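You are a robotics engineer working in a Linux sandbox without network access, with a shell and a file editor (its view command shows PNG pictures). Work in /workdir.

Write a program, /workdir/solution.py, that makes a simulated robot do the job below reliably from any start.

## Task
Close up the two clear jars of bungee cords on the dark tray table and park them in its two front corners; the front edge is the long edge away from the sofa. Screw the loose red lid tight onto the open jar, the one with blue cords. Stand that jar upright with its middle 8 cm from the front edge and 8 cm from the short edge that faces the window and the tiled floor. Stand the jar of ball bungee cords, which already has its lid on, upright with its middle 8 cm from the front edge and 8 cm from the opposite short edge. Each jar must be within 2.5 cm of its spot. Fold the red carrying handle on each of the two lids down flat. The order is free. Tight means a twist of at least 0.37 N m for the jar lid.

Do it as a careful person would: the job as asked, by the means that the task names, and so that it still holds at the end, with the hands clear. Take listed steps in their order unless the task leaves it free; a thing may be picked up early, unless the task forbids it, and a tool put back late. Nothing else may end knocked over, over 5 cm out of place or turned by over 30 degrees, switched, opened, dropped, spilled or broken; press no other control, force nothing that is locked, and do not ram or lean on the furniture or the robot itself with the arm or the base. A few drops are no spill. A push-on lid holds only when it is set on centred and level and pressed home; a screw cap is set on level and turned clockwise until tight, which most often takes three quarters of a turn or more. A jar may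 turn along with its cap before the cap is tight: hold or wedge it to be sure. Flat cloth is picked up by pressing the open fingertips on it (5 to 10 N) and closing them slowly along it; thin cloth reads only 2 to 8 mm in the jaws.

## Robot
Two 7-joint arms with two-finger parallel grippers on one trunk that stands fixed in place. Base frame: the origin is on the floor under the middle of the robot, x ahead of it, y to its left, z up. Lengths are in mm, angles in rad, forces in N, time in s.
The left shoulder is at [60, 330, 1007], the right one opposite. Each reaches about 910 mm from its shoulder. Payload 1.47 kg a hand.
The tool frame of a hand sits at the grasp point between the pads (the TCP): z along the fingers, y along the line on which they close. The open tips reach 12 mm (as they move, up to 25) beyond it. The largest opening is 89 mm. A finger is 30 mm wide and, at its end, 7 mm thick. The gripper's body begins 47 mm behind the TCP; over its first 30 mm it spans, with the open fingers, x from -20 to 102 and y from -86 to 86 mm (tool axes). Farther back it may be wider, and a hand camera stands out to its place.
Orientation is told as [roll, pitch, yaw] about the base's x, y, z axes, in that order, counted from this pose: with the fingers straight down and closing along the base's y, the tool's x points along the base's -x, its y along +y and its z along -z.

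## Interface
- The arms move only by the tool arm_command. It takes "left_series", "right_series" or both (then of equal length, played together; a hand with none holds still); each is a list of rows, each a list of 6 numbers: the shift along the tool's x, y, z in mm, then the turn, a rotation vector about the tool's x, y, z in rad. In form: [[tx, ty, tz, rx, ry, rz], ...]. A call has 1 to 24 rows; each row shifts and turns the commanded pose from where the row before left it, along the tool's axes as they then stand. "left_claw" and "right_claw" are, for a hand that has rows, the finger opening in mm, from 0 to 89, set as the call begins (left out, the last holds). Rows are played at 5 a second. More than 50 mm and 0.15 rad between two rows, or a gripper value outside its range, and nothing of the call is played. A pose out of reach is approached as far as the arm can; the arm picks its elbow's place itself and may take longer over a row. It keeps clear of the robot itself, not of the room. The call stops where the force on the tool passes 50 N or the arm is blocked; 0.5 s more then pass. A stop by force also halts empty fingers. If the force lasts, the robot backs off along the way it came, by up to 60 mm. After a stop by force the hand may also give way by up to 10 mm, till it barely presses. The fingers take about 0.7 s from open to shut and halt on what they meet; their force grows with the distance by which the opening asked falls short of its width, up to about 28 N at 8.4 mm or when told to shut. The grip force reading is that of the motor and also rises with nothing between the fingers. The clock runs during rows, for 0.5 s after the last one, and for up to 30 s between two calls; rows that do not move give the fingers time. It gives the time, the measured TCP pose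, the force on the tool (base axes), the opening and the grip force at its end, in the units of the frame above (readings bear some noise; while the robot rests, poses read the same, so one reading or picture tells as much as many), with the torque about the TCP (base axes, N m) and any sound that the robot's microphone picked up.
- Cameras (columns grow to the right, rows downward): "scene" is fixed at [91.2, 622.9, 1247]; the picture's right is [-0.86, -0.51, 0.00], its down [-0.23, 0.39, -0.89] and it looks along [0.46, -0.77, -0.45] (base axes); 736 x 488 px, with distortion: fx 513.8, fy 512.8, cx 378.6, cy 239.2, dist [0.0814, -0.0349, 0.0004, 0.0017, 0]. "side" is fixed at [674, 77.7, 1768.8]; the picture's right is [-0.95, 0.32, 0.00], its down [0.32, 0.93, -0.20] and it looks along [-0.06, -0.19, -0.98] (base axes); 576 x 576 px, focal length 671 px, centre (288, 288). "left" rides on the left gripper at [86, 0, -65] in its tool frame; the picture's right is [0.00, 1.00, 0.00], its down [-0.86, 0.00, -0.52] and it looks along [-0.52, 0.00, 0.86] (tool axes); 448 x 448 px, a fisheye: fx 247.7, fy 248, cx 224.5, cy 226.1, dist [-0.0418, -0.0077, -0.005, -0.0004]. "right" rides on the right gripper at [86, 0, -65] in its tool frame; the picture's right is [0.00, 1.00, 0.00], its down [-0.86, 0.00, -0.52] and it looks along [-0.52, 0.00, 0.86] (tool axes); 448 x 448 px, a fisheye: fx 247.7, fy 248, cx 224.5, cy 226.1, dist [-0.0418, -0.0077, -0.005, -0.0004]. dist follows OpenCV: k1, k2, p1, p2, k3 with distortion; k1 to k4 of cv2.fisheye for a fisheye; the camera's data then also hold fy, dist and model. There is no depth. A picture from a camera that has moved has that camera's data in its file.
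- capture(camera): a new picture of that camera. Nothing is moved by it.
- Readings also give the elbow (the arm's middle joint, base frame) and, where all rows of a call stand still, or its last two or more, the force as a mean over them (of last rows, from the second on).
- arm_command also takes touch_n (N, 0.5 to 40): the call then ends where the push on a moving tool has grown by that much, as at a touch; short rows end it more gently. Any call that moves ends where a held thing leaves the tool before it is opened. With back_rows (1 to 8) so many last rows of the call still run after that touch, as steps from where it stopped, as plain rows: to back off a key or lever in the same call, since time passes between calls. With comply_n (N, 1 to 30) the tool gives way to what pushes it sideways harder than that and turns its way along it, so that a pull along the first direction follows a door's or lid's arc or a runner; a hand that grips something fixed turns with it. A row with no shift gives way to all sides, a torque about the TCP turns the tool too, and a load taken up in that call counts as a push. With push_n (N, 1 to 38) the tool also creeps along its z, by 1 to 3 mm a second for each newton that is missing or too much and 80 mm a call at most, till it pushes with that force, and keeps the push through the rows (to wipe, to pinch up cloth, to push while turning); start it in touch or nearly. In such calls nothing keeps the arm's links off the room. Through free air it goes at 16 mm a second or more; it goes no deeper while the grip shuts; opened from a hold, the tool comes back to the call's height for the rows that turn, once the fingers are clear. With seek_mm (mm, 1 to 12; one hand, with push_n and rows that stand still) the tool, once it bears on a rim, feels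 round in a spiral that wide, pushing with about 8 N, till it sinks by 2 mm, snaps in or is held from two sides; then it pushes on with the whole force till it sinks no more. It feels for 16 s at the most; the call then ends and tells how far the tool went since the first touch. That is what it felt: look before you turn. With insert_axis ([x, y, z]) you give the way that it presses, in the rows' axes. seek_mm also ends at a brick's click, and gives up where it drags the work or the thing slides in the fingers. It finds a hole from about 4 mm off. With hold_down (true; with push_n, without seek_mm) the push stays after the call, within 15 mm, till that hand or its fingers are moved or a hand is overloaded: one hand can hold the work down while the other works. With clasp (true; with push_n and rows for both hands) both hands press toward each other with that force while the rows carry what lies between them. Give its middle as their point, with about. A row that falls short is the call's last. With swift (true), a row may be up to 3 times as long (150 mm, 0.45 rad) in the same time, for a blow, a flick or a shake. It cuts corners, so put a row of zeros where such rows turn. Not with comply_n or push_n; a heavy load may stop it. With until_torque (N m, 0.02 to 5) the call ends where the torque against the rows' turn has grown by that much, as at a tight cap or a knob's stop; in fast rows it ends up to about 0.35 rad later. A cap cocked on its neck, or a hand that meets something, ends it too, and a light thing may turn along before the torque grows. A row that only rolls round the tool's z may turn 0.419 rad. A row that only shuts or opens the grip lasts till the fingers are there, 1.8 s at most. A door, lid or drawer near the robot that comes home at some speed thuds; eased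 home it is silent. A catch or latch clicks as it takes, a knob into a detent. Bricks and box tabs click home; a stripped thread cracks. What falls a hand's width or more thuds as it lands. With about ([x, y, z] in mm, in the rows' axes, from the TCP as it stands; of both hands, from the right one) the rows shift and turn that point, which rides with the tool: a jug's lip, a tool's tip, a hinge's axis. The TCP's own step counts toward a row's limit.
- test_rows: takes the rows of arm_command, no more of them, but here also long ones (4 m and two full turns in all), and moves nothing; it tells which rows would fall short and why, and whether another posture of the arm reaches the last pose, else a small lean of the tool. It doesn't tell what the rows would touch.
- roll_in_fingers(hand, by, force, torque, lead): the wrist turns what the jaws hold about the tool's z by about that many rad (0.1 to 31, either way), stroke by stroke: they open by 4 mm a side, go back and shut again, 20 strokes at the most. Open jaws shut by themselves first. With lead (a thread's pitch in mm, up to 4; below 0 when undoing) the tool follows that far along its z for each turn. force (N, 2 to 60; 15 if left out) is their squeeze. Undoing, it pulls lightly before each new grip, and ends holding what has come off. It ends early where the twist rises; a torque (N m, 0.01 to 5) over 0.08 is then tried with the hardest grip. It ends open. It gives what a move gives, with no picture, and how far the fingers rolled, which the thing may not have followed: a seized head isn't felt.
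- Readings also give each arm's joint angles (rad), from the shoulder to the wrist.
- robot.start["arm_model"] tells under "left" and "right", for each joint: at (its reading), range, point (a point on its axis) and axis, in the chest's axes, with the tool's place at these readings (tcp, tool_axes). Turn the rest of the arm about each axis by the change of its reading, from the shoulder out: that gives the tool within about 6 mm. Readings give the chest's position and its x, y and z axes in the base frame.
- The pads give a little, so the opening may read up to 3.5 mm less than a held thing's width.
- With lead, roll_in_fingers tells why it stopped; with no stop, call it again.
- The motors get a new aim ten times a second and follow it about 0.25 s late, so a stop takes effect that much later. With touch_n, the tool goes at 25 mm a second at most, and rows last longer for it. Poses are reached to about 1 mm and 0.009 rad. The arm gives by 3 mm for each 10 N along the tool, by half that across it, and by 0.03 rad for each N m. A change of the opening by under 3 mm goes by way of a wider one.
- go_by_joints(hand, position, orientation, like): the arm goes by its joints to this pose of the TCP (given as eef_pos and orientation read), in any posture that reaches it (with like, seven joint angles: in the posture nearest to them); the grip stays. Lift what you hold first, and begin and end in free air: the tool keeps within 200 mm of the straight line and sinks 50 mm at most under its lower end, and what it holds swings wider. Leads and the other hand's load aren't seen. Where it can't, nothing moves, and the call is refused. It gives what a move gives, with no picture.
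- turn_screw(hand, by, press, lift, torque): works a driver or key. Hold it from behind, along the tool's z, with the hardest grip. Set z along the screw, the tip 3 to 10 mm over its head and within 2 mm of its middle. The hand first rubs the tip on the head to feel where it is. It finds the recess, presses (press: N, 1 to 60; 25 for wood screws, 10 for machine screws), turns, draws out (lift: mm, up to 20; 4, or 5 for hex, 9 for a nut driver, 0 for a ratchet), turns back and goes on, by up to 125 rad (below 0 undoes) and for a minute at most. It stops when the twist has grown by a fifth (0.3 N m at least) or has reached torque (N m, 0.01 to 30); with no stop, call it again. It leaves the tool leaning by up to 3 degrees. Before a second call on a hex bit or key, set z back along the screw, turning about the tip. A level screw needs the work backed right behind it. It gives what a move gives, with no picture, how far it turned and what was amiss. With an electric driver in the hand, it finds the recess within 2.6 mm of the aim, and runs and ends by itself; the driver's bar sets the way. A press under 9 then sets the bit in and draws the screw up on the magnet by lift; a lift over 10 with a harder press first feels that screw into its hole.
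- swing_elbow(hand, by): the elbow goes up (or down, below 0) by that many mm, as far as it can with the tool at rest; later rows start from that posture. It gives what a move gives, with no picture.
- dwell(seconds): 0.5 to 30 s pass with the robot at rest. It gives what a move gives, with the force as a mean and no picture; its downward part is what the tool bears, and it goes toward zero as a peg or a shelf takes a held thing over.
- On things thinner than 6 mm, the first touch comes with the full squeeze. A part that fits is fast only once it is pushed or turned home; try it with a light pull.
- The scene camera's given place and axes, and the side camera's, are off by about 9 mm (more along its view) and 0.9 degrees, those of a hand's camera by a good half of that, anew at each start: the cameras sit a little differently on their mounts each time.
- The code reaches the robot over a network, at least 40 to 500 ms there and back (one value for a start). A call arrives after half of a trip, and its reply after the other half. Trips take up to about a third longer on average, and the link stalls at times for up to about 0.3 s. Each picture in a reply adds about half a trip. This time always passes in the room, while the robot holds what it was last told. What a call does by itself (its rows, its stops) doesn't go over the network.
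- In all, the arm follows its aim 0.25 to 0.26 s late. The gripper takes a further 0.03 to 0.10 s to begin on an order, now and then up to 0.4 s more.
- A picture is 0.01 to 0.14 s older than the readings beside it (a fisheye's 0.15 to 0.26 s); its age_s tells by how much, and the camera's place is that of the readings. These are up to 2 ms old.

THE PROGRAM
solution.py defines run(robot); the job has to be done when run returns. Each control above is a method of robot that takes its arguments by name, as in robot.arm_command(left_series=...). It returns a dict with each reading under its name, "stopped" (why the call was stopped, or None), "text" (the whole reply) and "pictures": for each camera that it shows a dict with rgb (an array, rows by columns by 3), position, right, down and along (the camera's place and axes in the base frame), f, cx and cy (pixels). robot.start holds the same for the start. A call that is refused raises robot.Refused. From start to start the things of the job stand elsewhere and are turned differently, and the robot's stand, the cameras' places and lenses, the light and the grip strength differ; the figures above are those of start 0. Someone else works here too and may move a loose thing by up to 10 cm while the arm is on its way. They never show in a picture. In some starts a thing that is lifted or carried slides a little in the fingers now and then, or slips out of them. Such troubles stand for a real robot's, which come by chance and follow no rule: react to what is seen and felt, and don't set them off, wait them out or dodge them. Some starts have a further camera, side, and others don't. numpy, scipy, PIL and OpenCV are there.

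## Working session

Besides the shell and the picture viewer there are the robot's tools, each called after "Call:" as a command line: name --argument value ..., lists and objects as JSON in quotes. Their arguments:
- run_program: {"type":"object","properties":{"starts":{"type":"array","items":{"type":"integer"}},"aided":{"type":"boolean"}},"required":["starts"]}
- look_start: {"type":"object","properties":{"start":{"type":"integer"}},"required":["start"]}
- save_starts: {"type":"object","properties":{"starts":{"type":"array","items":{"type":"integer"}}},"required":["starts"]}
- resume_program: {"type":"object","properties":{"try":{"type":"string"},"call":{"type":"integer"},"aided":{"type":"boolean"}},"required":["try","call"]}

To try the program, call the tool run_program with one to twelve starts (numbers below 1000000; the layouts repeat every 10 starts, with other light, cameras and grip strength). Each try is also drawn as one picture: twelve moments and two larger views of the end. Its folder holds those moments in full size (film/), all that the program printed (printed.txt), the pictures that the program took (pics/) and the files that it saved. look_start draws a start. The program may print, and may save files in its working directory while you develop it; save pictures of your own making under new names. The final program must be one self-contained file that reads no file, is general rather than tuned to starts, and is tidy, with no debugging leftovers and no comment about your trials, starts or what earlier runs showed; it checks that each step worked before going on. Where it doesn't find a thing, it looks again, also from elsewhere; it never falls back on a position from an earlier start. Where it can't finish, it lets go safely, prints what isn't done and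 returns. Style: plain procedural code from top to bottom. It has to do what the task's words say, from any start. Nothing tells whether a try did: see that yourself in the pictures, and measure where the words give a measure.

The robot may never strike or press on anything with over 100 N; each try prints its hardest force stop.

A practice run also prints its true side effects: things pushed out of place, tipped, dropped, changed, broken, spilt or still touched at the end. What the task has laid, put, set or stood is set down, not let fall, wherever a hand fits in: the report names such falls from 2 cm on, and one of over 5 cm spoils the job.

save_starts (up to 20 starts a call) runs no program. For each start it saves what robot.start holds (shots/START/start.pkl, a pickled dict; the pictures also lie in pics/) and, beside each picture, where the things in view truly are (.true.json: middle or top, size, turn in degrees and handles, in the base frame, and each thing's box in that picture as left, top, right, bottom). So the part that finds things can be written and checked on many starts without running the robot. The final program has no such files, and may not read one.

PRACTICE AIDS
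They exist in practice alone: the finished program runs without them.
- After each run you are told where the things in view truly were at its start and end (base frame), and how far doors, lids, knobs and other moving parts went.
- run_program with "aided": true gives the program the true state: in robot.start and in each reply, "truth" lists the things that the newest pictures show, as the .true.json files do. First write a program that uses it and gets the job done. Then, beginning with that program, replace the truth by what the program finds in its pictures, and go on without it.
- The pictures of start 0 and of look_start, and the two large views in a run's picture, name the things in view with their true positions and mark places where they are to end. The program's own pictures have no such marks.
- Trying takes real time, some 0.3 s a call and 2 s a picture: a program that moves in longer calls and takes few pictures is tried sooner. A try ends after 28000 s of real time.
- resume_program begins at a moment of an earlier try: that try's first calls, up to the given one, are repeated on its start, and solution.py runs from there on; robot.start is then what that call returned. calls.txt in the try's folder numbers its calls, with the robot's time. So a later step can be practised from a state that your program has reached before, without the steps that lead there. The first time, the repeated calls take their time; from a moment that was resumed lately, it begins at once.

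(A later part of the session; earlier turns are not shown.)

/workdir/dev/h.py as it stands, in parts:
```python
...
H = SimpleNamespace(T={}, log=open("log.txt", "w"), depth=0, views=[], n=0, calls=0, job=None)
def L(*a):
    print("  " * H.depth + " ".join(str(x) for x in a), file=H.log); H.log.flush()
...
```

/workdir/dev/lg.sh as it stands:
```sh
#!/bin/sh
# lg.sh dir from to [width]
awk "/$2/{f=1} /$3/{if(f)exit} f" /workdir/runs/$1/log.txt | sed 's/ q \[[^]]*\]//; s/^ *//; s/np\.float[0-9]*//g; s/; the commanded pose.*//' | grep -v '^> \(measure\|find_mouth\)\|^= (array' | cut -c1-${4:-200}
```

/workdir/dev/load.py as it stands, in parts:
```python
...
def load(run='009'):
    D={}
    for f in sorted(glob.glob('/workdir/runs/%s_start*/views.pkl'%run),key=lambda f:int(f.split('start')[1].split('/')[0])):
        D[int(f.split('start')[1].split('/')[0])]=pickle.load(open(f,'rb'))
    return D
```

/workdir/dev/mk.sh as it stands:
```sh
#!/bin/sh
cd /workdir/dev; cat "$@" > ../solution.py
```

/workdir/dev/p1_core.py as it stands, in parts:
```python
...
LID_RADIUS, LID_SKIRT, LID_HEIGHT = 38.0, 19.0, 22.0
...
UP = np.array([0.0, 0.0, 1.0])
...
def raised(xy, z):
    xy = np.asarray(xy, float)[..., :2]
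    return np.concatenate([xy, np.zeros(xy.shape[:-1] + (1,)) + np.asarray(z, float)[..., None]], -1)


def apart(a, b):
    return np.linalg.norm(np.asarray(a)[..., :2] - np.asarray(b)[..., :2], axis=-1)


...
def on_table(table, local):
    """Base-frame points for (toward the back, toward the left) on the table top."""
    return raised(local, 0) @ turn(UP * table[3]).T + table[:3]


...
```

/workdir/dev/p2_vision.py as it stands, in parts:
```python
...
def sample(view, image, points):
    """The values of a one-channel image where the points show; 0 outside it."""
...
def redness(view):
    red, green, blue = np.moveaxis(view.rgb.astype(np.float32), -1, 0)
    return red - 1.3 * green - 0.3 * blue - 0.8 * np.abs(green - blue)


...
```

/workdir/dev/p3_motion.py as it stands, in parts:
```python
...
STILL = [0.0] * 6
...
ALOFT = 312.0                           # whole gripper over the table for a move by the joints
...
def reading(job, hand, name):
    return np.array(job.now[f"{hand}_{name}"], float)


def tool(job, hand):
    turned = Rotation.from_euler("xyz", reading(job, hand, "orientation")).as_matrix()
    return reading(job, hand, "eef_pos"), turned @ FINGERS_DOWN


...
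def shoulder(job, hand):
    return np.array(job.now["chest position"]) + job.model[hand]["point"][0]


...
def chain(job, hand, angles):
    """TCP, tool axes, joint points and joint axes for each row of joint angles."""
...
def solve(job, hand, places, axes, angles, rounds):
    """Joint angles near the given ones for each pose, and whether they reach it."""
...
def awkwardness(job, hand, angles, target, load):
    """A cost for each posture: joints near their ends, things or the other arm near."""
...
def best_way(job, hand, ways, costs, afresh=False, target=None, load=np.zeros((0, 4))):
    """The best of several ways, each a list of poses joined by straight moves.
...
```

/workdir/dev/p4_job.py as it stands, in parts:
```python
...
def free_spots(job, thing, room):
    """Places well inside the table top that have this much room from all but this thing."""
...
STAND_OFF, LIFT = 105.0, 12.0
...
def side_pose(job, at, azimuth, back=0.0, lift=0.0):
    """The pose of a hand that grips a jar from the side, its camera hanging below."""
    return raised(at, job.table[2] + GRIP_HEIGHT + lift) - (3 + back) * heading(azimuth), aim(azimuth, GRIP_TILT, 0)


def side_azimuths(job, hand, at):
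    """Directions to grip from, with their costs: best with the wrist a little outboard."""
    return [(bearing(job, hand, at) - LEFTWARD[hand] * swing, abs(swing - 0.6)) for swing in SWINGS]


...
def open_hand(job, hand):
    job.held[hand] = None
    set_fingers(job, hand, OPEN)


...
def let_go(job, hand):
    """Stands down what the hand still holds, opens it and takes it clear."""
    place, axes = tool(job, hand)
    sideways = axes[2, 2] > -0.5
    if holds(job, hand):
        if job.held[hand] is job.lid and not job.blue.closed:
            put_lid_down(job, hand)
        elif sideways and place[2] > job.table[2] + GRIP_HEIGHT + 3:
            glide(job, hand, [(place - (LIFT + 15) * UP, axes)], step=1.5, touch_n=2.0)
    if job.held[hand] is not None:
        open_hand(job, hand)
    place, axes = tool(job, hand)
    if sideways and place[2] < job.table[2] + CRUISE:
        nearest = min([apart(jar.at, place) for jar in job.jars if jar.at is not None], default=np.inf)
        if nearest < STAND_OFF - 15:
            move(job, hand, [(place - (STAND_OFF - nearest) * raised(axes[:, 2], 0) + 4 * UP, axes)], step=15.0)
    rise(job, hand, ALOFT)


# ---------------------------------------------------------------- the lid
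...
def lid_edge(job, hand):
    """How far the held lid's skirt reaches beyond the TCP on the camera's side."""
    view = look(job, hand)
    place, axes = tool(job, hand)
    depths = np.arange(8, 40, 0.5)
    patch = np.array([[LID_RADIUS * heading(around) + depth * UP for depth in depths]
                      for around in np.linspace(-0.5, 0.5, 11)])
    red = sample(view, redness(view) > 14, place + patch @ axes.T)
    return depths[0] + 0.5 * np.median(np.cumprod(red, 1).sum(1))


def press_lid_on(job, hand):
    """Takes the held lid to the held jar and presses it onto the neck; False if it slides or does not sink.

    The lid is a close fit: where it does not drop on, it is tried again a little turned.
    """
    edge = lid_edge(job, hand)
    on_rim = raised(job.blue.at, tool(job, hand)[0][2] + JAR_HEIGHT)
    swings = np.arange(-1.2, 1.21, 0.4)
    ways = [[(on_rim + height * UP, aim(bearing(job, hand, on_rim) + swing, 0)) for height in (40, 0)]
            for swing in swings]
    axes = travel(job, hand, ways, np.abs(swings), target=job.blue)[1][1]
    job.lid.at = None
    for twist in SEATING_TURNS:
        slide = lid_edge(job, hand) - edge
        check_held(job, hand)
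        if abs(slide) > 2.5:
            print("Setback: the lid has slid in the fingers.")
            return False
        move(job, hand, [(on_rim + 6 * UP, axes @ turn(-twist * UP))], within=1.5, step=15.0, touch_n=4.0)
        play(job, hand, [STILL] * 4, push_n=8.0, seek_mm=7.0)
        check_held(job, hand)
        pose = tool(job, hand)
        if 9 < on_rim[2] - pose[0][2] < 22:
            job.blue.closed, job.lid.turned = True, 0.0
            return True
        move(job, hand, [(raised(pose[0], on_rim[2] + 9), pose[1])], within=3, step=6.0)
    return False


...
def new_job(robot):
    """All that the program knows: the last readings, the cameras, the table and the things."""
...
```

```bash
cd /workdir/dev; python3 - <<'E'
p=open('p4_job.py').read()
def rep(a,b):
    global p
    assert p.count(a)==1,a
    p=p.replace(a,b)
rep('''    depths = np.arange(8, 40, 0.5)
''','''    depths = np.arange(8, 40, 0.25)
''')
rep('''    red = sample(view, redness(view) > 14, place + patch @ axes.T)
    return depths[0] + 0.5 * np.median(np.cumprod(red, 1).sum(1))
''','''    red = sample(view, redness(view), place + patch @ axes.T)
    skirt = np.cumprod(red > max(14, 0.3 * np.median(red[:, :12])), 1)
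    return depths[0] + 0.25 * np.median(skirt.sum(1))
''')
rep("if abs(slide) > 2.5:","if abs(slide) > 3:")
rep('''step=15.0)
    rise(job, hand, ALOFT)
''','''step=15.0)
    rise(job, hand, ALOFT)
    open_hand(job, hand)
''')
open('p4_job.py','w').write(p)
E
cat > inj.py <<'E'

# ================= dev fault injection (by layout)
INJ = SimpleNamespace(kind=None, done=False)
def once(kind):
    if INJ.kind == kind and not INJ.done:
        INJ.done = True; L("### inject", kind); print("inject", kind); return True
def fumble(job, hand):
    play(job, hand, [STILL] * 5, claw=89.0); play(job, hand, [STILL] * 5, claw=0.0)
_survey = survey
def survey(job):
    _survey(job)
    if INJ.kind is None:
        key = min(PLAN, key=lambda k: apart(np.array(k), job.blue.at)); INJ.kind = PLAN[key]
    if once("moved ball"): job.ball.at = job.ball.at + [-50, -70, 0]
    if once("moved blue"): job.blue.at = job.blue.at + [60, 30, 0]
    if once("moved lid"): job.lid.at = job.lid.at + [70, 50, 0]
_rise = rise
def rise(job, hand, height):
    _rise(job, hand, height)
    if "press_lid_on" in H.stack and once("drop high"): fumble(job, hand)
_edge = lid_edge
def lid_edge(job, hand):
    if tool(job, hand)[0][2] > job.table[2] + 200 and once("drop 40"): fumble(job, hand)
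    return _edge(job, hand)
_play = play
def play(job, hand, rows, claw=None, **o):
    if "seek_mm" in o and once("drop 6"):
        fumble(job, hand); return
    if "until_torque" in o and once("cocked"):
        _play(job, hand, rows[:10], claw, **o); return "injected"
    if o.get("touch_n") == 2.5 and len(rows) > 4 and once("drop jar"):
        _play(job, hand, rows[:2], claw, **o); _play(job, hand, [STILL] * 3, claw=76.0); _play(job, hand, [STILL] * 3, claw=0.0)
        return "injected"
    return _play(job, hand, rows, claw, **o)
LAY = {0: (768, -20), 1: (655, 80), 2: (657, 176), 3: (707, 36), 4: (657, -44), 5: (796, -20), 6: (841, 80), 7: (724, 30), 8: (719, -20), 9: (657, -69)}
E
echo 'PLAN = {LAY[k]: v for k, v in {0:"moved ball",1:"drop high",2:"drop 40",3:"drop 6",4:"none",5:"none",6:"moved lid",7:"cocked",8:"drop jar",9:"moved blue"}.items()}' > plan.py
./mk.sh p1_core.py p2_vision.py p3_motion.py p4_job.py h.py inj.py plan.py; python3 -c "import ast;ast.parse(open('/workdir/solution.py').read())"
```

```text
(no output)
```

Call:
run_program --starts '[20,21,22,23,24,35,26,27,28,29]' --aided true

```text
start 20: the program ran to its end; ended at 628 s after 324 calls; force stops 0; side effects: none; picture: runs/020_start20/film.png
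truly, at the start (base frame, mm): blue-cord bungee jar middle [768.0, -20.0, 767.0], turned -90.0 degrees; tray table top [657.0, -50.0, 660.0], turned -90.0 degrees; blue-cord bungee jar handle middle [730.0, 100.0, 702.0], turned to 90.0 degrees (shut 0.0, open 100.0); ball bungee jar middle [798.0, -200.0, 767.0], turned -90.0 degrees; ball bungee jar handle middle [798.0, -201.0, 899.0], turned to 90.0 degrees (shut 0.0, open 100.0)
truly, at the end (base frame, mm): blue-cord bungee jar middle [534.0, 161.0, 767.0], turned -58.0 degrees; tray table top [657.0, -50.0, 660.0], turned -90.0 degrees; blue-cord bungee jar handle middle [536.0, 140.0, 878.0], turned to -0.0 degrees (shut 0.0, open 100.0); ball bungee jar middle [536.0, -268.0, 767.0], turned -93.0 degrees; ball bungee jar handle middle [557.0, -265.0, 878.0], turned to -0.0 degrees (shut 0.0, open 100.0); jar lid middle [536.0, -268.0, 868.0], turned -93.0 degrees; jar lid middle [534.0, 161.0, 868.0], turned -85.0 degrees; strapped ball bungee bundle middle [536.0, -268.0, 754.0], turned -62.0 degrees; strapped blue-cord bungee bundle middle [534.0, 161.0, 754.0], turned 32.0 degrees
truly, parts that move: blue-cord bungee jar handle turns from 0 (shut) to 100 (open) degrees: 90 at the start, -0 to 100 on the way, -0 at the end; ball bungee jar handle turns from 0 (shut) to 100 (open) degrees: 90 at the start, -0 to 100 on the way, -0 at the end
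inject moved ball
Setback: something on the table has been moved.
Done.
calls 324 pics 58 t 628 cpu 59

start 21: the program ran to its end; ended at 207 s after 94 calls; force stops 0; side effects: none; picture: runs/020_start21/film.png
truly, at the start (base frame, mm): blue-cord bungee jar middle [655.0, 80.0, 767.0], turned -90.0 degrees; tray table top [707.0, 50.0, 660.0], turned -90.0 degrees; blue-cord bungee jar handle middle [617.0, 200.0, 702.0], turned to 90.0 degrees (shut 0.0, open 100.0); ball bungee jar middle [685.0, -100.0, 767.0], turned -90.0 degrees; ball bungee jar handle middle [685.0, -101.0, 899.0], turned to 90.0 degrees (shut 0.0, open 100.0); jar lid middle [685.0, -100.0, 868.0], turned -90.0 degrees; strapped blue-cord bungee bundle middle [655.0, 80.0, 754.0], turned -2.0 degrees
truly, at the end (base frame, mm): blue-cord bungee jar middle [655.0, 80.0, 767.0], turned -90.0 degrees; tray table top [707.0, 50.0, 660.0], turned -90.0 degrees; blue-cord bungee jar handle middle [617.0, 200.0, 702.0], turned to 90.0 degrees (shut 0.0, open 100.0); ball bungee jar middle [685.0, -100.0, 767.0], turned -90.0 degrees; ball bungee jar handle middle [685.0, -101.0, 899.0], turned to 90.0 degrees (shut 0.0, open 100.0)
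truly, parts that move: blue-cord bungee jar handle turns from 0 (shut) to 100 (open) degrees: 90 at the start, 90 to 90 on the way, 90 at the end; ball bungee jar handle turns from 0 (shut) to 100 (open) degrees: 90 at the start, 90 to 90 on the way, 90 at the end
Setback: the left hand finds no clear way.
Setback: the left hand finds no clear way.
Setback: the left hand finds no clear way.
Not done: the loose lid is not screwed tight; the handle of the jar of ball cords is not folded; the jar of ball cords is not in its corner; the handle of the jar of blue cords is not folded; the jar of blue cords is not in its corner.
calls 94 pics 27 t 207 cpu 57

start 22: the program ran to its end; ended at 803 s after 358 calls; force stops 0; side effects: none; picture: runs/020_start22/film.png
truly, at the start (base frame, mm): blue-cord bungee jar middle [657.0, 176.0, 767.0], turned -90.0 degrees; tray table top [657.0, 50.0, 660.0], turned -90.0 degrees; blue-cord bungee jar handle middle [619.0, 296.0, 702.0], turned to 90.0 degrees (shut 0.0, open 100.0); ball bungee jar middle [687.0, -4.0, 767.0], turned -90.0 degrees; ball bungee jar handle middle [687.0, -5.0, 899.0], turned to 90.0 degrees (shut 0.0, open 100.0); jar lid middle [687.0, -4.0, 868.0], turned -90.0 degrees; strapped ball bungee bundle middle [687.0, -4.0, 754.0], turned -58.0 degrees
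truly, at the end (base frame, mm): blue-cord bungee jar middle [535.0, 261.0, 767.0], turned -71.0 degrees; tray table top [657.0, 50.0, 660.0], turned -90.0 degrees; blue-cord bungee jar handle middle [523.0, 243.0, 878.0], turned to -0.0 degrees (shut 0.0, open 100.0); ball bungee jar middle [535.0, -167.0, 767.0], turned -98.0 degrees; ball bungee jar handle middle [556.0, -167.0, 878.0], turned to -0.0 degrees (shut 0.0, open 100.0); jar lid middle [535.0, 261.0, 868.0], turned -122.0 degrees; jar lid middle [535.0, -167.0, 868.0], turned -98.0 degrees; strapped blue-cord bungee bundle middle [535.0, 261.0, 754.0], turned 19.0 degrees; strapped ball bungee bundle middle [535.0, -167.0, 754.0], turned -68.0 degrees
truly, parts that move: blue-cord bungee jar handle turns from 0 (shut) to 100 (open) degrees: 90 at the start, -0 to 100 on the way, -0 at the end; ball bungee jar handle turns from 0 (shut) to 100 (open) degrees: 90 at the start, -0 to 90 on the way, -0 at the end
inject drop 40
Setback: the loose lid slipped out of the left hand.
Done.
calls 358 pics 65 t 803 cpu 66

start 23: the program ran to its end; ended at 353 s after 163 calls; force stops 0; side effects: jar/cap on the floor; picture: runs/020_start23/film.png
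truly, at the start (base frame, mm): blue-cord bungee jar middle [707.0, 36.0, 767.0], turned -90.0 degrees; tray table top [707.0, -50.0, 660.0], turned -90.0 degrees; blue-cord bungee jar handle middle [669.0, 156.0, 702.0], turned to 90.0 degrees (shut 0.0, open 100.0); ball bungee jar middle [737.0, -144.0, 767.0], turned -90.0 degrees; ball bungee jar handle middle [737.0, -145.0, 899.0], turned to 90.0 degrees (shut 0.0, open 100.0); jar lid middle [737.0, -144.0, 868.0], turned -90.0 degrees
truly, at the end (base frame, mm): blue-cord bungee jar middle [604.0, 16.0, 767.0], turned -87.0 degrees; tray table top [707.0, -50.0, 660.0], turned -90.0 degrees; blue-cord bungee jar handle middle [152.0, 244.0, 9.0], turned to 100.0 degrees (shut 0.0, open 100.0); ball bungee jar middle [737.0, -144.0, 767.0], turned -90.0 degrees; ball bungee jar handle middle [737.0, -145.0, 899.0], turned to 90.0 degrees (shut 0.0, open 100.0)
truly, parts that move: blue-cord bungee jar handle turns from 0 (shut) to 100 (open) degrees: 90 at the start, 90 to 100 on the way, 100 at the end; ball bungee jar handle turns from 0 (shut) to 100 (open) degrees: 90 at the start, 90 to 90 on the way, 90 at the end
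inject drop 6
Setback: the loose lid slipped out of the left hand.
Setback: the loose lid is not found.
Setback: the loose lid is not found.
Not done: the loose lid is not screwed tight; the handle of the jar of ball cords is not folded; the jar of ball cords is not in its corner; the handle of the jar of blue cords is not folded; the jar of blue cords is not in its corner.
calls 163 pics 38 t 352 cpu 45

start 24: the program ran to its end; ended at 686 s after 336 calls; force stops 0; side effects: none; picture: runs/020_start24/film.png
truly, at the start (base frame, mm): blue-cord bungee jar middle [657.0, -44.0, 767.0], turned -90.0 degrees; tray table top [657.0, 0.0, 660.0], turned -90.0 degrees; blue-cord bungee jar handle middle [619.0, 76.0, 702.0], turned to 90.0 degrees (shut 0.0, open 100.0); ball bungee jar middle [687.0, -224.0, 767.0], turned -90.0 degrees; ball bungee jar handle middle [687.0, -225.0, 899.0], turned to 90.0 degrees (shut 0.0, open 100.0); strapped blue-cord bungee bundle middle [657.0, -44.0, 754.0], turned -2.0 degrees; jar lid middle [687.0, -224.0, 868.0], turned -90.0 degrees
truly, at the end (base frame, mm): blue-cord bungee jar middle [539.0, 213.0, 767.0], turned -50.0 degrees; tray table top [657.0, 0.0, 660.0], turned -90.0 degrees; blue-cord bungee jar handle middle [544.0, 193.0, 878.0], turned to -0.0 degrees (shut 0.0, open 100.0); ball bungee jar middle [533.0, -218.0, 767.0], turned -84.0 degrees; ball bungee jar handle middle [553.0, -213.0, 878.0], turned to -0.0 degrees (shut 0.0, open 100.0); jar lid middle [533.0, -218.0, 868.0], turned -84.0 degrees; jar lid middle [539.0, 213.0, 868.0], turned -74.0 degrees; strapped ball bungee bundle middle [533.0, -218.0, 754.0], turned -54.0 degrees; strapped blue-cord bungee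 bundle middle [539.0, 213.0, 754.0], turned 39.0 degrees
truly, parts that move: blue-cord bungee jar handle turns from 0 (shut) to 100 (open) degrees: 90 at the start, -0 to 100 on the way, -0 at the end; ball bungee jar handle turns from 0 (shut) to 100 (open) degrees: 90 at the start, -0 to 90 on the way, -0 at the end
Setback: the jar of blue cords slid in the fingers as it was lifted.
Setback: the jar of blue cords slid in the fingers as it was lifted.
Done.
calls 336 pics 56 t 686 cpu 59

start 35: the program ran to its end; ended at 693 s after 308 calls; force stops 0; side effects: none; picture: runs/020_start35/film.png
truly, at the start (base frame, mm): blue-cord bungee jar middle [796.0, -20.0, 767.0], turned -90.0 degrees; tray table top [707.0, -50.0, 660.0], turned -90.0 degrees; blue-cord bungee jar handle middle [758.0, 100.0, 702.0], turned to 90.0 degrees (shut 0.0, open 100.0); ball bungee jar middle [826.0, -200.0, 767.0], turned -90.0 degrees; ball bungee jar handle middle [826.0, -201.0, 899.0], turned to 90.0 degrees (shut 0.0, open 100.0)
truly, at the end (base frame, mm): blue-cord bungee jar middle [585.0, 164.0, 767.0], turned -60.0 degrees; tray table top [707.0, -50.0, 660.0], turned -90.0 degrees; blue-cord bungee jar handle middle [587.0, 143.0, 878.0], turned to -0.0 degrees (shut 0.0, open 100.0); ball bungee jar middle [584.0, -268.0, 767.0], turned -92.0 degrees; ball bungee jar handle middle [605.0, -265.0, 878.0], turned to -0.0 degrees (shut 0.0, open 100.0); jar lid middle [584.0, -268.0, 868.0], turned -92.0 degrees; jar lid middle [585.0, 164.0, 868.0], turned -82.0 degrees; strapped ball bungee bundle middle [584.0, -268.0, 754.0], turned -62.0 degrees
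truly, parts that move: blue-cord bungee jar handle turns from 0 (shut) to 100 (open) degrees: 90 at the start, -0 to 100 on the way, -0 at the end; ball bungee jar handle turns from 0 (shut) to 100 (open) degrees: 90 at the start, -0 to 100 on the way, -0 at the end
Done.
calls 308 pics 50 t 693 cpu 51

start 26: the program ran to its end; ended at 881 s after 379 calls; force stops 0; side effects: none; picture: runs/020_start26/film.png
truly, at the start (base frame, mm): blue-cord bungee jar middle [841.0, 80.0, 767.0], turned -90.0 degrees; tray table top [707.0, 50.0, 660.0], turned -90.0 degrees; blue-cord bungee jar handle middle [803.0, 200.0, 702.0], turned to 90.0 degrees (shut 0.0, open 100.0); ball bungee jar middle [871.0, -100.0, 767.0], turned -90.0 degrees; ball bungee jar handle middle [871.0, -101.0, 899.0], turned to 90.0 degrees (shut 0.0, open 100.0)
truly, at the end (base frame, mm): blue-cord bungee jar middle [584.0, 261.0, 767.0], turned -45.0 degrees; tray table top [707.0, 50.0, 660.0], turned -90.0 degrees; blue-cord bungee jar handle middle [590.0, 241.0, 878.0], turned to -0.0 degrees (shut 0.0, open 100.0); ball bungee jar middle [585.0, -169.0, 767.0], turned -87.0 degrees; ball bungee jar handle middle [606.0, -165.0, 878.0], turned to -0.0 degrees (shut 0.0, open 100.0); jar lid middle [584.0, 261.0, 868.0], turned -72.0 degrees; jar lid middle [585.0, -169.0, 868.0], turned -87.0 degrees; strapped blue-cord bungee bundle middle [584.0, 261.0, 754.0], turned 44.0 degrees
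truly, parts that move: blue-cord bungee jar handle turns from 0 (shut) to 100 (open) degrees: 90 at the start, -0 to 90 on the way, -0 at the end; ball bungee jar handle turns from 0 (shut) to 100 (open) degrees: 90 at the start, -0 to 90 on the way, -0 at the end
inject moved lid
Setback: something on the table has been moved.
Setback: there is no clear way for the jar of blue cords.
Done.
calls 379 pics 73 t 880 cpu 74

start 27: the program ran to its end; ended at 524 s after 255 calls; force stops 0; side effects: jar/cap is still touched; picture: runs/020_start27/film.png
truly, at the start (base frame, mm): blue-cord bungee jar middle [724.0, 30.0, 767.0], turned -90.0 degrees; tray table top [657.0, 0.0, 660.0], turned -90.0 degrees; blue-cord bungee jar handle middle [686.0, 150.0, 702.0], turned to 90.0 degrees (shut 0.0, open 100.0); ball bungee jar middle [754.0, -150.0, 767.0], turned -90.0 degrees; ball bungee jar handle middle [754.0, -151.0, 899.0], turned to 90.0 degrees (shut 0.0, open 100.0)
truly, at the end (base frame, mm): blue-cord bungee jar middle [587.0, -4.0, 767.0], turned -77.0 degrees; tray table top [657.0, 0.0, 660.0], turned -90.0 degrees; blue-cord bungee jar handle middle [441.0, -449.0, 1092.0], turned to 90.0 degrees (shut 0.0, open 100.0); ball bungee jar middle [754.0, -150.0, 767.0], turned -90.0 degrees; ball bungee jar handle middle [754.0, -151.0, 899.0], turned to 90.0 degrees (shut 0.0, open 100.0); jar lid middle [457.0, -453.0, 1066.0], turned -41.0 degrees
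truly, parts that move: blue-cord bungee jar handle turns from 0 (shut) to 100 (open) degrees: 90 at the start, 90 to 90 on the way, 90 at the end; ball bungee jar handle turns from 0 (shut) to 100 (open) degrees: 90 at the start, 90 to 90 on the way, 90 at the end
inject cocked
Setback: the lid is cocked on the neck.
Setback: the left hand was held up on its way (stopped in row 4 (left hand): the force on the tool changed by as much as was asked; the commanded pose now lies on the row's line, as far along as the tool got).
Setback: there is no free spot for the lid.
While clearing the right hand: there is no free spot for the lid.
Not done: the loose lid is not screwed tight; the handle of the jar of ball cords is not folded; the jar of ball cords is not in its corner; the handle of the jar of blue cords is not folded; the jar of blue cords is not in its corner.
calls 255 pics 50 t 524 cpu 48

start 28: the program ran to its end; ended at 643 s after 304 calls; force stops 0; side effects: none; picture: runs/020_start28/film.png
truly, at the start (base frame, mm): blue-cord bungee jar middle [719.0, -20.0, 767.0], turned -90.0 degrees; tray table top [657.0, -50.0, 660.0], turned -90.0 degrees; blue-cord bungee jar handle middle [681.0, 100.0, 702.0], turned to 90.0 degrees (shut 0.0, open 100.0); ball bungee jar middle [749.0, -200.0, 767.0], turned -90.0 degrees; ball bungee jar handle middle [749.0, -201.0, 899.0], turned to 90.0 degrees (shut 0.0, open 100.0); jar lid middle [749.0, -200.0, 868.0], turned -90.0 degrees
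truly, at the end (base frame, mm): blue-cord bungee jar middle [535.0, 161.0, 767.0], turned -54.0 degrees; tray table top [657.0, -50.0, 660.0], turned -90.0 degrees; blue-cord bungee jar handle middle [540.0, 141.0, 878.0], turned to -0.0 degrees (shut 0.0, open 100.0); ball bungee jar middle [538.0, -269.0, 767.0], turned -88.0 degrees; ball bungee jar handle middle [559.0, -265.0, 878.0], turned to -0.0 degrees (shut 0.0, open 100.0); jar lid middle [538.0, -269.0, 868.0], turned -88.0 degrees; jar lid middle [535.0, 161.0, 868.0], turned -76.0 degrees; strapped ball bungee bundle middle [538.0, -269.0, 754.0], turned -57.0 degrees; strapped blue-cord bungee bundle middle [535.0, 161.0, 754.0], turned 36.0 degrees
truly, parts that move: blue-cord bungee jar handle turns from 0 (shut) to 100 (open) degrees: 90 at the start, -0 to 90 on the way, -0 at the end; ball bungee jar handle turns from 0 (shut) to 100 (open) degrees: 90 at the start, -0 to 90 on the way, -0 at the end
inject drop jar
Setback: the right hand was held up on its way (injected).
Done.
calls 304 pics 52 t 643 cpu 55

start 29: the program ran to its end; ended at 577 s after 303 calls; force stops 0; side effects: none; picture: runs/020_start29/film.png
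truly, at the start (base frame, mm): blue-cord bungee jar middle [657.0, -69.0, 767.0], turned -90.0 degrees; tray table top [657.0, -50.0, 660.0], turned -90.0 degrees; blue-cord bungee jar handle middle [619.0, 51.0, 702.0], turned to 90.0 degrees (shut 0.0, open 100.0); ball bungee jar middle [687.0, -249.0, 767.0], turned -90.0 degrees; ball bungee jar handle middle [687.0, -250.0, 899.0], turned to 90.0 degrees (shut 0.0, open 100.0); jar lid middle [687.0, -249.0, 868.0], turned -90.0 degrees
truly, at the end (base frame, mm): blue-cord bungee jar middle [535.0, 162.0, 767.0], turned -47.0 degrees; tray table top [657.0, -50.0, 660.0], turned -90.0 degrees; blue-cord bungee jar handle middle [542.0, 142.0, 878.0], turned to -0.0 degrees (shut 0.0, open 100.0); ball bungee jar middle [536.0, -266.0, 767.0], turned -88.0 degrees; ball bungee jar handle middle [556.0, -262.0, 878.0], turned to -0.0 degrees (shut 0.0, open 100.0); jar lid middle [536.0, -266.0, 868.0], turned -88.0 degrees; jar lid middle [535.0, 162.0, 868.0], turned -70.0 degrees; strapped ball bungee bundle middle [536.0, -266.0, 754.0], turned -58.0 degrees; strapped blue-cord bungee bundle middle [535.0, 162.0, 754.0], turned 43.0 degrees
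truly, parts that move: blue-cord bungee jar handle turns from 0 (shut) to 100 (open) degrees: 90 at the start, -0 to 100 on the way, -0 at the end; ball bungee jar handle turns from 0 (shut) to 100 (open) degrees: 90 at the start, -0 to 90 on the way, -0 at the end
inject moved blue
Setback: the jar of blue cords is not where it was last seen.
Done.
calls 303 pics 55 t 576 cpu 56
```

```bash
cd /workdir/dev; python3 sm.py 020 | cut -c1-220; for s in 20 22 23 24 35 26 27 28 29; do echo -n "$(grep -A8 '> feel_table' ../runs/020_start$s/log.txt | grep '^ *= ' | head -1 | tr -d ' =') "; done; echo; ./lg.sh 020_start23 '### inject' '> survey' 170; echo ----; grep -A3 "> carry_jar" ../runs/020_start24/log.txt | sed 's/ q \[[^]]*\]//' | cut -c1-150 | head -16
```

```text
start20 seeks 1 strokes 3 [0.46, 0.38, 0.58] push FTFT Fmax 5 #302 mouth min 0.77 [657. -54. 660.   0.] grips 3 2 edge [21.5, 22.0]
      !! something on the table has been moved
start21 seeks 0 strokes 0 [] push  Fmax 2 #18 mouth min 0.87  grips 0 0 edge []
      !! the left hand finds no clear way
start22 seeks 1 strokes 3 [0.46, 0.37, 0.57] push FTT Fmax 4 #336 mouth min 0.77 [655.8  46.2 659.9   0. ] grips 3 2 edge [20.0, 8.0, 20.8, 20.2]
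      #91 law': 89.0} [586.0, 116.1, 935.7] F [0.5, 0.0, -0.1] Tz -0.01 w 88.4 q [ 0.2  0.4  0.3  1.7 -0.1  1.1  0.1]  heard: thud
      !! the loose lid slipped out of the left hand
      #341 go_by_joints REFUSED it found no way there; nothing moved
start23 seeks 0 strokes 0 [] push  Fmax 9 #94 mouth min 0.79 [706.5 -53.5 659.9  -0. ] grips 1 1 edge [20.8, 21.5]
      !! the loose lid slipped out of the left hand
      #99 25 arm r 7  [506.0, -10.8, 803.9] F [0.5, -0.5, 0.0] Tz -0.02 w 88.8 q [ 0.7  0.4  0.1  2.4 -2.6  1.1 -0.2]  heard: thud
      #100  10  [507.3, -8.2, 1064.3] F [-2.0, -0.2, -0.7] Tz 0.01 w 88.8 q [ 0.6 -0.2  0.1  2.3 -2.1  0.5 -0.8]  heard: thud, thud
start24 seeks 1 strokes 3 [0.53, 0.51, 0.58] push FTT Fmax 5 #144 mouth min 0.74 [657.8  -4.  660.   -0. ] grips 4 1 edge [20.2, 21.2]
start26 seeks 2 strokes 3 [0.36, 0.41, 0.69] push TT Fmax 4 #213 mouth min 0.77 [707.   47.2 660.1   0. ] grips 4 2 edge [20.2, 19.8, 19.5]
      !! something on the table has been moved
      !! there is no clear way for the jar of blue cords
start27 seeks 1 strokes 1 [] push  Fmax 4 #246 mouth min 0.80 [656.   -3.5 660.1   0. ] grips 3 1 edge [21.2, 21.0]
      !! the lid is cocked on the neck
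      !! the left hand was held up on its way (stopped in row 4 (left hand): the force on the tool changed by as much as was asked; the commanded pose now lies on the row's line, as far along as the tool go
      !! there is no free spot for the lid
start28 seeks 3 strokes 3 [0.34, 0.36, 0.59] push TT Fmax 4 #234 mouth min 0.80 [657.  -53.2 659.9   0. ] grips 3 1 edge [21.8, 22.0, 23.5, 23.2]
start29 seeks 1 strokes 3 [0.52, 0.5, 0.63] push FTT Fmax 5 #228 mouth min 0.17 [656.5 -52.8 659.9  -0. ] grips 3 1 edge [21.2, 21.8]
      !! the jar of blue cords is not where it was last seen
start35 seeks 3 strokes 3 [0.55, 0.44, 0.67] push FTFT Fmax 5 #147 mouth min 0.74 [705.8 -52.8 659.9   0. ] grips 2 2 edge [21.5, 22.2, 22.0, 22.0]
660.0 659.9 659.9 660.0 659.9 660.1 660.1 659.9 659.9 
### inject drop 6
#93 t211 arm l 5 {'left_claw': 89.0} [603.0, 17.1, 902.4] F [0.5, 0.3, 0.0] Tz 0.01 w 88.9 
#94 t214 arm l 5 {'left_claw': 0.0} [600.6, 10.5, 908.4] F [-3.0, -5.4, 7.2] Tz 0.01 w 51.9 
!! the loose lid slipped out of the left hand
!! the loose lid slipped out of the left hand
> clear_hands
> let_go left
#95 t217 arm l 5 {'left_claw': 89.0} [599.6, 9.2, 908.6] F [-0.2, -0.6, -0.5] Tz 0.01 w 88.3 
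#96 t218 arm l 4  [603.3, 15.8, 991.5] F [-0.1, 0.6, 0.7] Tz 0.01 w 88.3 
#97 t221 go_ l 0  [449.9, 450.1, 1079.8] F [0.6, -0.2, -0.4] Tz 0.02 w 88.3 
> let_go right
#98 t223 arm r 5 {'right_claw': 89.0} [599.3, 15.3, 800.0] F [-0.2, 0.7, 0.2] Tz 0.01 w 88.8 
#99 t225 arm r 7  [506.0, -10.8, 803.9] F [0.5, -0.5, 0.0] Tz -0.02 w 88.8  heard: thud
#100 t228 arm r 10  [507.3, -8.2, 1064.3] F [-2.0, -0.2, -0.7] Tz 0.01 w 88.8  heard: thud, thud
#101 t232 go_ r 0  [449.9, -450.2, 1080.0] F [-1.1, 0.0, -0.3] Tz 0.01 w 88.8 
----
  > carry_jar right
    #63 t151 arm r 3  [655.8, -46.9, 813.1] F [0.6, -0.3, 1.9] Tz -0.03 w 67.4 
    = False
  > let_go right
--
  > carry_jar right
    #92 t213 arm r 3  [654.5, -48.3, 811.5] F [-0.9, -0.5, -2.7] Tz 0.04 w 67.4 
    #94 t220 arm r 7 {'touch_n': 2.5} [516.5, -41.9, 812.9] F [0.7, 0.6, -3.5] Tz 0.04 w 67.4 
    #95 t223 arm r 15 {'touch_n': 2.0} [515.4, -41.1, 800.1] F [0.5, 0.2, -3.3] Tz -0.01 w 67.4 stopped in row 11 (right hand): the force on the tool 
--
  > carry_jar right
    #188 t398 arm r 3  [515.7, -42.4, 812.8] F [-0.3, 0.9, 0.9] Tz -0.01 w 67.3 
    = False
  > let_go right
--
  > carry_jar left
```

```bash
cd /workdir/dev; awk '/> take_lid_off/{f=1} /> survey/{f=0} f' ../runs/020_start27/log.txt | sed 's/ q \[[^]]*\]//; s/^ *//; s/; the commanded.*//' | cut -c1-170 | head -48; echo; grep -B14 "!! there is no clear way" ../runs/020_start26/log.txt | sed 's/^ *//; s/; the commanded.*//' | cut -c1-170 | head -15; grep "table \[" ../runs/020_start26/log.txt | cut -c1-200
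```

```text
> take_lid_off left
#168 t356 arm l 11  [586.1, -4.0, 936.3] F [0.1, 0.1, 0.8] Tz -0.01 w 88.8 
#169 t357 arm l 1  [586.6, -2.8, 937.1] F [1.1, 0.4, 0.4] Tz -0.02 w 88.8 
#170 t360 arm l 11 {'touch_n': 4.0} [587.8, -2.1, 887.7] F [-0.7, -0.1, -0.3] Tz -0.03 w 88.8 
#171 t362 arm l 5 {'left_claw': 0.0} [587.0, -2.0, 888.2] F [-0.2, 0.0, 0.0] Tz 0.01 w 75.9 
#172 t366 arm l 17  [587.8, -2.4, 889.1] F [-1.0, 0.0, 2.1] Tz 0.02 w 75.9 
#173 t368 arm l 8 {'touch_n': 8.0} [586.9, -1.2, 893.7] F [-0.1, 0.3, -2.1] Tz 0.05 w 75.9 stopped in row 4 (left hand): the force on the tool changed by as much as was a
!! the left hand was held up on its way (stopped in row 4 (left hand): the force on the tool changed by as much as was asked
> clear_hands
> let_go left
#174 t370 arm l 5 {'left_claw': 89.0} [587.5, -2.6, 893.6] F [0.2, 0.2, -1.0] Tz -0.01 w 88.8 
#175 t372 arm l 5  [587.0, -2.4, 994.9] F [-0.1, 0.0, 0.0] Tz 0.0 w 88.8 
#176 t374 go_ l 0  [450.1, 449.9, 1079.3] F [-0.5, 0.2, 0.2] Tz -0.01 w 88.8 
> let_go right
#177 t376 arm r 5 {'right_claw': 89.0} [585.7, -4.1, 802.2] F [0.3, 0.1, -0.4] Tz 0.02 w 88.6 
#178 t378 arm r 7  [554.2, -98.0, 807.1] F [-1.1, 0.4, 0.0] Tz 0.0 w 88.6 
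#179 t381 arm r 10  [554.3, -98.5, 1060.9] F [-0.5, 0.4, 0.2] Tz 0.02 w 88.6 
#180 t384 go_ r 0  [449.9, -450.2, 1079.4] F [0.3, 0.6, -0.2] Tz 0.01 w 88.6 
> take_lid_off right
#243 t497 arm r 11  [586.1, -3.4, 937.7] F [0.3, -0.1, -0.5] Tz 0.03 w 88.6 
#244 t498 arm r 1  [586.1, -4.8, 937.5] F [0.0, -0.2, -0.4] Tz -0.01 w 88.6 
#245 t501 arm r 11 {'touch_n': 4.0} [586.1, -5.1, 887.2] F [-0.1, 0.2, 0.0] Tz 0.01 w 88.6 
#246 t502 arm r 5 {'right_claw': 0.0} [585.8, -5.0, 888.0] F [1.6, 1.8, 3.2] Tz -0.03 w 75.3 
#247 t507 arm r 17  [585.6, -4.6, 887.6] F [0.3, 1.0, 2.7] Tz -0.01 w 75.3 
#248 t509 arm r 8 {'touch_n': 8.0} [585.6, -4.9, 922.5] F [-0.4, -0.4, -0.2] Tz 0.03 w 75.3 
> put_lid_down right
#249 t510 arm r 2  [585.9, -4.8, 954.0] F [-0.3, 0.5, -0.2] Tz 0.02 w 75.3 
!! there is no free spot for the lid
!! there is no free spot for the lid
> clear_hands
> let_go right
> put_lid_down right
!! there is no free spot for the lid
!! there is no free spot for the lid
#250 t512 arm r 3  [585.4, -4.8, 995.8] F [0.3, 0.4, 0.2] Tz 0.0 w 75.3 
#251 t514 go_ r 0  [449.6, -450.6, 1080.3] F [-0.6, -0.4, -0.3] Tz 0.01 w 75.3 
> let_go left
#252 t516 arm l 5 {'left_claw': 89.0} [585.8, -1.4, 799.6] F [0.2, 0.2, -0.4] Tz -0.03 w 88.7 
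#253 t518 arm l 7  [556.3, 91.9, 803.5] F [-0.1, 0.8, 0.3] Tz -0.01 w 88.7 
#254 t521 arm l 10  [557.0, 91.9, 1063.4] F [0.7, 0.7, 0.2] Tz -0.01 w 88.7 
#255 t524 go_ l 0  [450.2, 449.9, 1080.0] F [0.4, 0.9, -0.1] Tz 0.01 w 88.7 

> measure the jar of blue cords
> find_mouth
= (array([840.1,  80.1, 660.1]), np.float32(0.7926916), np.float32(0.9899059))
= [840.1  80.1 660.1]
#93 t227 arm r 3  [838.6, 78.2, 798.9] F [0.3, -0.1, -1.0] Tz -0.01 w 88.7 q [0.5 1.6 0.1 0.3 1.6 0.3 1.3] 
#95 cap 24 left blue[841.  80. 767.] ball[ 871. -100.  767.] bh[804. 200. 681.]
> measure the jar of blue cords
> find_mouth
= (array([840.1,  80.1, 660.1]), np.float32(0.77297825), np.float32(1.0))
= [840.1  80.1 660.1]
#96 t232 arm r 5 {'right_claw': 0.0} [839.0, 78.2, 801.0] F [-1.1, -0.5, 0.5] Tz 0.0 w 67.3 q [0.5 1.6 0.1 0.3 1.6 0.3 1.3] 
#97 t234 arm l 2  [801.4, 94.5, 996.3] F [0.0, -0.5, 0.1] Tz 0.01 w 89.0 q [ 0.1  0.8  0.3  1.1 -0.3  0.8  0.1] 
#98 t237 go_ l 0  [449.6, 450.3, 1080.5] F [0.0, 0.2, 0.6] Tz -0.02 w 89.0 q [-0.3 -0.6 -0.   2.5 -0.   0.8  0. ] 
> carry_jar right
!! there is no clear way for the jar of blue cords
  table [707.   47.2 660.1   0. ] [array([839.9,  79.9, 657.9]), array([ 871.7, -101.7,  657.9]), array([805.4, 199.7, 657.9])] blue[841.  80. 767.] ball[ 871. -100.  767.] bh[804. 200. 681.]
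  table [707.   47.2 660.1   0. ] [array([840.6,  80.1, 660.1]), array([ 869.8, -101.1,  660.1]), array([804.4, 199.3, 660.1])] blue[841.  80. 767.] ball[ 871. -100.  767.] bh[804. 200. 681.]
  table [707.   47.2 660.1   0. ] [array([840.7,  80. , 660.1]), array([ 869.8, -101.1,  660.1]), array([804.7, 199.3, 660.1])] blue[841.  80. 767.] ball[ 871. -100.  767.] bh[804. 200. 681.]
```

```bash
cd /workdir/dev; grep -n "go_ r\|go_ l\|> grip_jar\|> carry_jar\|!!" ../runs/020_start26/log.txt | sed 's/F \[[^]]*\] Tz [^ ]* //; s/  */ /g' | sed -n '22,62p' | grep -A12 "grip_jar" | cut -c1-130 | head -50; cat > /tmp/d.py <<'E'
import pickle,glob,numpy as np,time
np.set_printoptions(precision=2,suppress=True,linewidth=200)
exec(''.join(open(f).read() for f in ('p1_core.py','p2_vision.py','p3_motion.py','p4_job.py')))
S=pickle.load(open('/workdir/shots/6/start.pkl','rb'))
print(np.array(S['arm_model']['right']['range']).T)
job=new_job(SimpleNamespace(start=S))
V=pickle.load(open('/workdir/runs/020_start26/views.pkl','rb'))
v=[v for v in V if v['n']==24][0]
job.now=dict(v['now']); job.table=v['table']
job.now['left_joint angles']=[-0.3,-0.6,0,2.5,0,0.8,0]
job.blue.at,job.ball.at,job.lid.at=(np.array(x) for x in ([840.1,80.1,660],[869.8,-101.1,660],[804.4,199.3,660]))
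job.held['right']=job.blue
print(job.now['right_joint angles'],tool(job,'right')[0],chain(job,'right',reading(job,'right','joint angles')[None])[0])
place,axes=tool(job,'right')
q=reading(job,'right','joint angles')[None]
for r in (1,7,7,7,7):
    q,ok=solve(job,'right',(place+(12*UP if r>1 else 0))[None],axes[None],q,r); print(q,ok,chain(job,'right',q)[0]-place)
jar=job.blue
centres = raised(np.tile(jar.at, (4, 1)), job.table[2] + np.linspace(25, jar.height - 30, 4))
print(awkwardness(job,'right',q,jar,np.c_[(centres - place) @ axes, [LID_RADIUS] * 4]))
E
python3 - < /tmp/d.py
```

```text
88: > grip_jar the jar of blue cords right
97: #80 t194 go_ l 0 [449.6, 449.8, 1080.6] w 89.0 q [-0.3 -0.6 -0. 2.5 -0. 0.8 0. ] 
98: #81 t198 go_ r 0 [763.8, 4.1, 1060.7] w 88.7 q [0.1 0.6 0.5 1.4 1.7 0.2 1.1] 
127: #98 t237 go_ l 0 [449.6, 450.3, 1080.5] w 89.0 q [-0.3 -0.6 -0. 2.5 -0. 0.8 0. ] 
128: > carry_jar right
129: !! there is no clear way for the jar of blue cords
130: !! there is no clear way for the jar of blue cords
137: #102 t248 go_ r 0 [449.5, -450.8, 1079.7] w 89.0 q [-0.3 -0.6 -0. 2.5 -0. 0.7 0. ] 
139: #103 t250 go_ l 0 [543.4, 174.6, 1017.9] w 89.0 q [ 0.3 -0.2 -0. 2.7 -0. -0.3 0. ] 
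141: #106 t255 go_ l 0 [585.5, -80.0, 1019.2] w 89.0 q [ 1.1 0.6 -0.2 1.3 -0.7 1.2 1.7] 
143: #109 t262 go_ l 0 [675.2, 270.8, 1017.5] w 89.0 q [-0.4 0.4 0.3 1.6 0.9 1.2 -1.8] 
145: #112 t268 go_ l 0 [685.2, 122.3, 1049.1] w 89.0 q [ 0.3 0.6 -0. 1.1 0. 1.3 -0. ] 
147: #115 t272 go_ l 0 [449.6, 449.9, 1079.9] w 89.0 q [-0.3 -0.6 -0. 2.5 -0. 0.8 0. ] 
--
168: > grip_jar the jar of blue cords right
177: #138 t326 go_ l 0 [449.5, 449.8, 1079.7] w 89.0 q [-0.3 -0.7 -0. 2.5 -0. 0.7 0. ] 
178: #139 t330 go_ r 0 [764.0, 3.5, 1060.0] w 89.0 q [0.1 0.6 0.5 1.4 1.7 0.2 1.1] 
207: #156 t369 go_ l 0 [449.8, 450.2, 1080.2] w 89.0 q [-0.3 -0.6 -0. 2.5 -0. 0.8 0. ] 
208: > carry_jar right
352:#268 t626 go_ l 0 [449.6, 450.9, 1079.1] w 89.0 q [-0.3 -0.6 -0. 2.5 -0. 0.7 0. ] 
354: > carry_jar right
363: #276 t652 go_ r 0 [449.7, -450.0, 1079.9] w 88.8 q [-0.3 -0.6 -0. 2.5 0. 0.7 -0. ] 
370: #281 t661 go_ l 0 [450.3, 450.2, 1080.0] w 89.0 q [-0.3 -0.6 -0. 2.5 -0. 0.7 0. ] 
372: > grip_jar the jar of ball cords
379: #286 t672 go_ r 0 [450.1, -450.3, 1080.1] w 88.8 q [-0.3 -0.6 -0. 2.5 -0. 0.7 0. ] 
380: #287 t675 go_ r 0 [810.0, -190.1, 1059.9] w 88.8 q [-0.2 0.7 0.3 1.3 1.3 0.8 1.3] 
402: #305 t714 go_ l 0 [449.9, 449.9, 1079.9] w 89.0 q [-0.3 -0.6 -0. 2.5 -0. 0.7 0. ] 
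[[-3.05 -2.02 -3.05 -0.05 -3.05 -1.66 -3.05]
 [ 3.05  2.06  3.05  3.16  3.05  3.11  3.05]]
[0.471, 1.63, 0.105, 0.297, 1.634, 0.274, 1.307] [838.9  78.4 800.9] [[839.26  77.83 800.08]]
[[0.47 1.63 0.11 0.3  1.63 0.27 1.31]] [ True] [[ 0.2   0.11 -0.05]]
[[0.44 1.51 0.19 0.46 1.7  0.26 1.15]] [ True] [[ 0.27  0.24 11.96]]
[[0.44 1.5  0.2  0.47 1.71 0.26 1.14]] [ True] [[ 0.  0. 12.]]
[[0.44 1.5  0.2  0.47 1.71 0.26 1.14]] [ True] [[ 0.  0. 12.]]
[[0.44 1.5  0.2  0.47 1.71 0.26 1.14]] [ True] [[ 0.  0. 12.]]
[0.32]
```

```bash
cd /workdir/dev; cat > /tmp/d.py <<'E'
import pickle,glob,numpy as np,time
np.set_printoptions(precision=2,suppress=True,linewidth=200)
exec(''.join(open(f).read() for f in ('p1_core.py','p2_vision.py','p3_motion.py','p4_job.py')))
S=pickle.load(open('/workdir/shots/6/start.pkl','rb'))
job=new_job(SimpleNamespace(start=S))
V=pickle.load(open('/workdir/runs/020_start26/views.pkl','rb'))
g=[v for v in V if v['stack'][-1]=='grip_jar']
for v in (g[3],g[7]):
    job.now=dict(v['now']); job.table=v['table']
    job.now['left_joint angles']=[-0.3,-0.6,0,2.5,0,0.8,0]
    job.blue.at,job.ball.at,job.lid.at=(np.array(x) for x in ([840.1,80.1,660],[869.8,-101.1,660],[804.4,199.3,660]))
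    job.held['right']=jar=job.blue; hand='right'; worker='left'
    print(job.now['right_joint angles'])
    spots = free_spots(job, jar, 150)
    reach = apart(spots, shoulder(job, worker))
    costs = (np.maximum(0, reach - 630) / 8 + np.maximum(0, 450 - reach) / 20 + apart(spots, jar.at) / 150 + apart(spots, on_table(job.table, np.array([-60, 0]))) / 100)
    best = np.argsort(costs)[:24]
    place, axes = tool(job, hand)
    centres = raised(np.tile(jar.at, (4, 1)), job.table[2] + np.linspace(25, jar.height - 30, 4))
    load=np.c_[(centres - place) @ axes, [LID_RADIUS] * 4]
    _s,_a=solve,awkwardness
    def solve2(*a):
        r=_s(*a); print('ik',r[1].sum(),end=' '); return r
    def awk2(*a):
        r=_a(*a); print('aw',np.isfinite(r).sum(),end=' | '); return r
    solve,awkwardness=solve2,awk2
    options=[(s,az,c+m) for s,c in zip(spots[best],costs[best]) for az,m in side_azimuths(job,hand,s)]
    ways = [[(place + LIFT * UP, axes)] + [side_pose(job, spot, azimuth, back, LIFT) for back in (0, STAND_OFF)] for spot, azimuth, _ in options]
    p=best_way(job,hand,ways,[c for _,_,c in options],target=jar,load=load); print('\n',p.cost,p.way[1][0])
    solve,awkwardness=_s,_a
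E
python3 - < /tmp/d.py; grep "table \[" ../runs/020_start26/log.txt | wc -l; sed -n '84,88p' ../runs/020_start26/log.txt | cut -c1-200
```

```text
[0.471, 1.63, 0.105, 0.297, 1.634, 0.274, 1.307]
ik 192 ik 192 aw 192 | ik 192 aw 192 | ik 184 aw 184 | ik 138 aw 163 | ik 105 aw 126 | ik 105 aw 105 | ik 105 aw 105 | ik 105 aw 105 | ik 105 aw 105 | ik 105 aw 105 | ik 105 aw 105 | ik 105 aw 105 | ik 105 aw 105 | ik 105 aw 105 | 
 2.2354817422385205 [636.05  78.92 812.1 ]
[0.461, 1.571, 0.112, 0.386, 1.763, 0.279, 1.169]
ik 0 ik 192 aw 192 | ik 192 aw 192 | ik 185 aw 184 | ik 138 aw 164 | ik 105 aw 126 | ik 105 aw 105 | ik 105 aw 105 | ik 105 aw 105 | ik 105 aw 105 | ik 105 aw 105 | ik 105 aw 105 | ik 105 aw 105 | ik 105 aw 105 | ik 105 aw 105 | 
 2.240678503955839 [636.05  78.92 812.1 ]
3
  #74 t180 arm l 2  [805.1, 92.0, 996.9] F [0.8, -0.5, 0.1] Tz -0.03 w 89.0 q [ 0.1  0.8  0.3  1.1 -0.3  0.8  0.1] 
  #75 t183 go_ l 0  [450.0, 450.0, 1079.6] F [1.0, 0.3, -0.1] Tz 0.01 w 89.0 q [-0.3 -0.6 -0.   2.5 -0.   0.8  0. ] 
  table [707.   47.2 660.1   0. ] [array([840.6,  80.1, 660.1]), array([ 869.8, -101.1,  660.1]), array([804.4, 199.3, 660.1])] blue[841.  80. 767.] ball[ 871. -100.  767.] bh[804. 200. 681.]
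> hold_for_work the jar of blue cords left
  > grip_jar the jar of blue cords right
```

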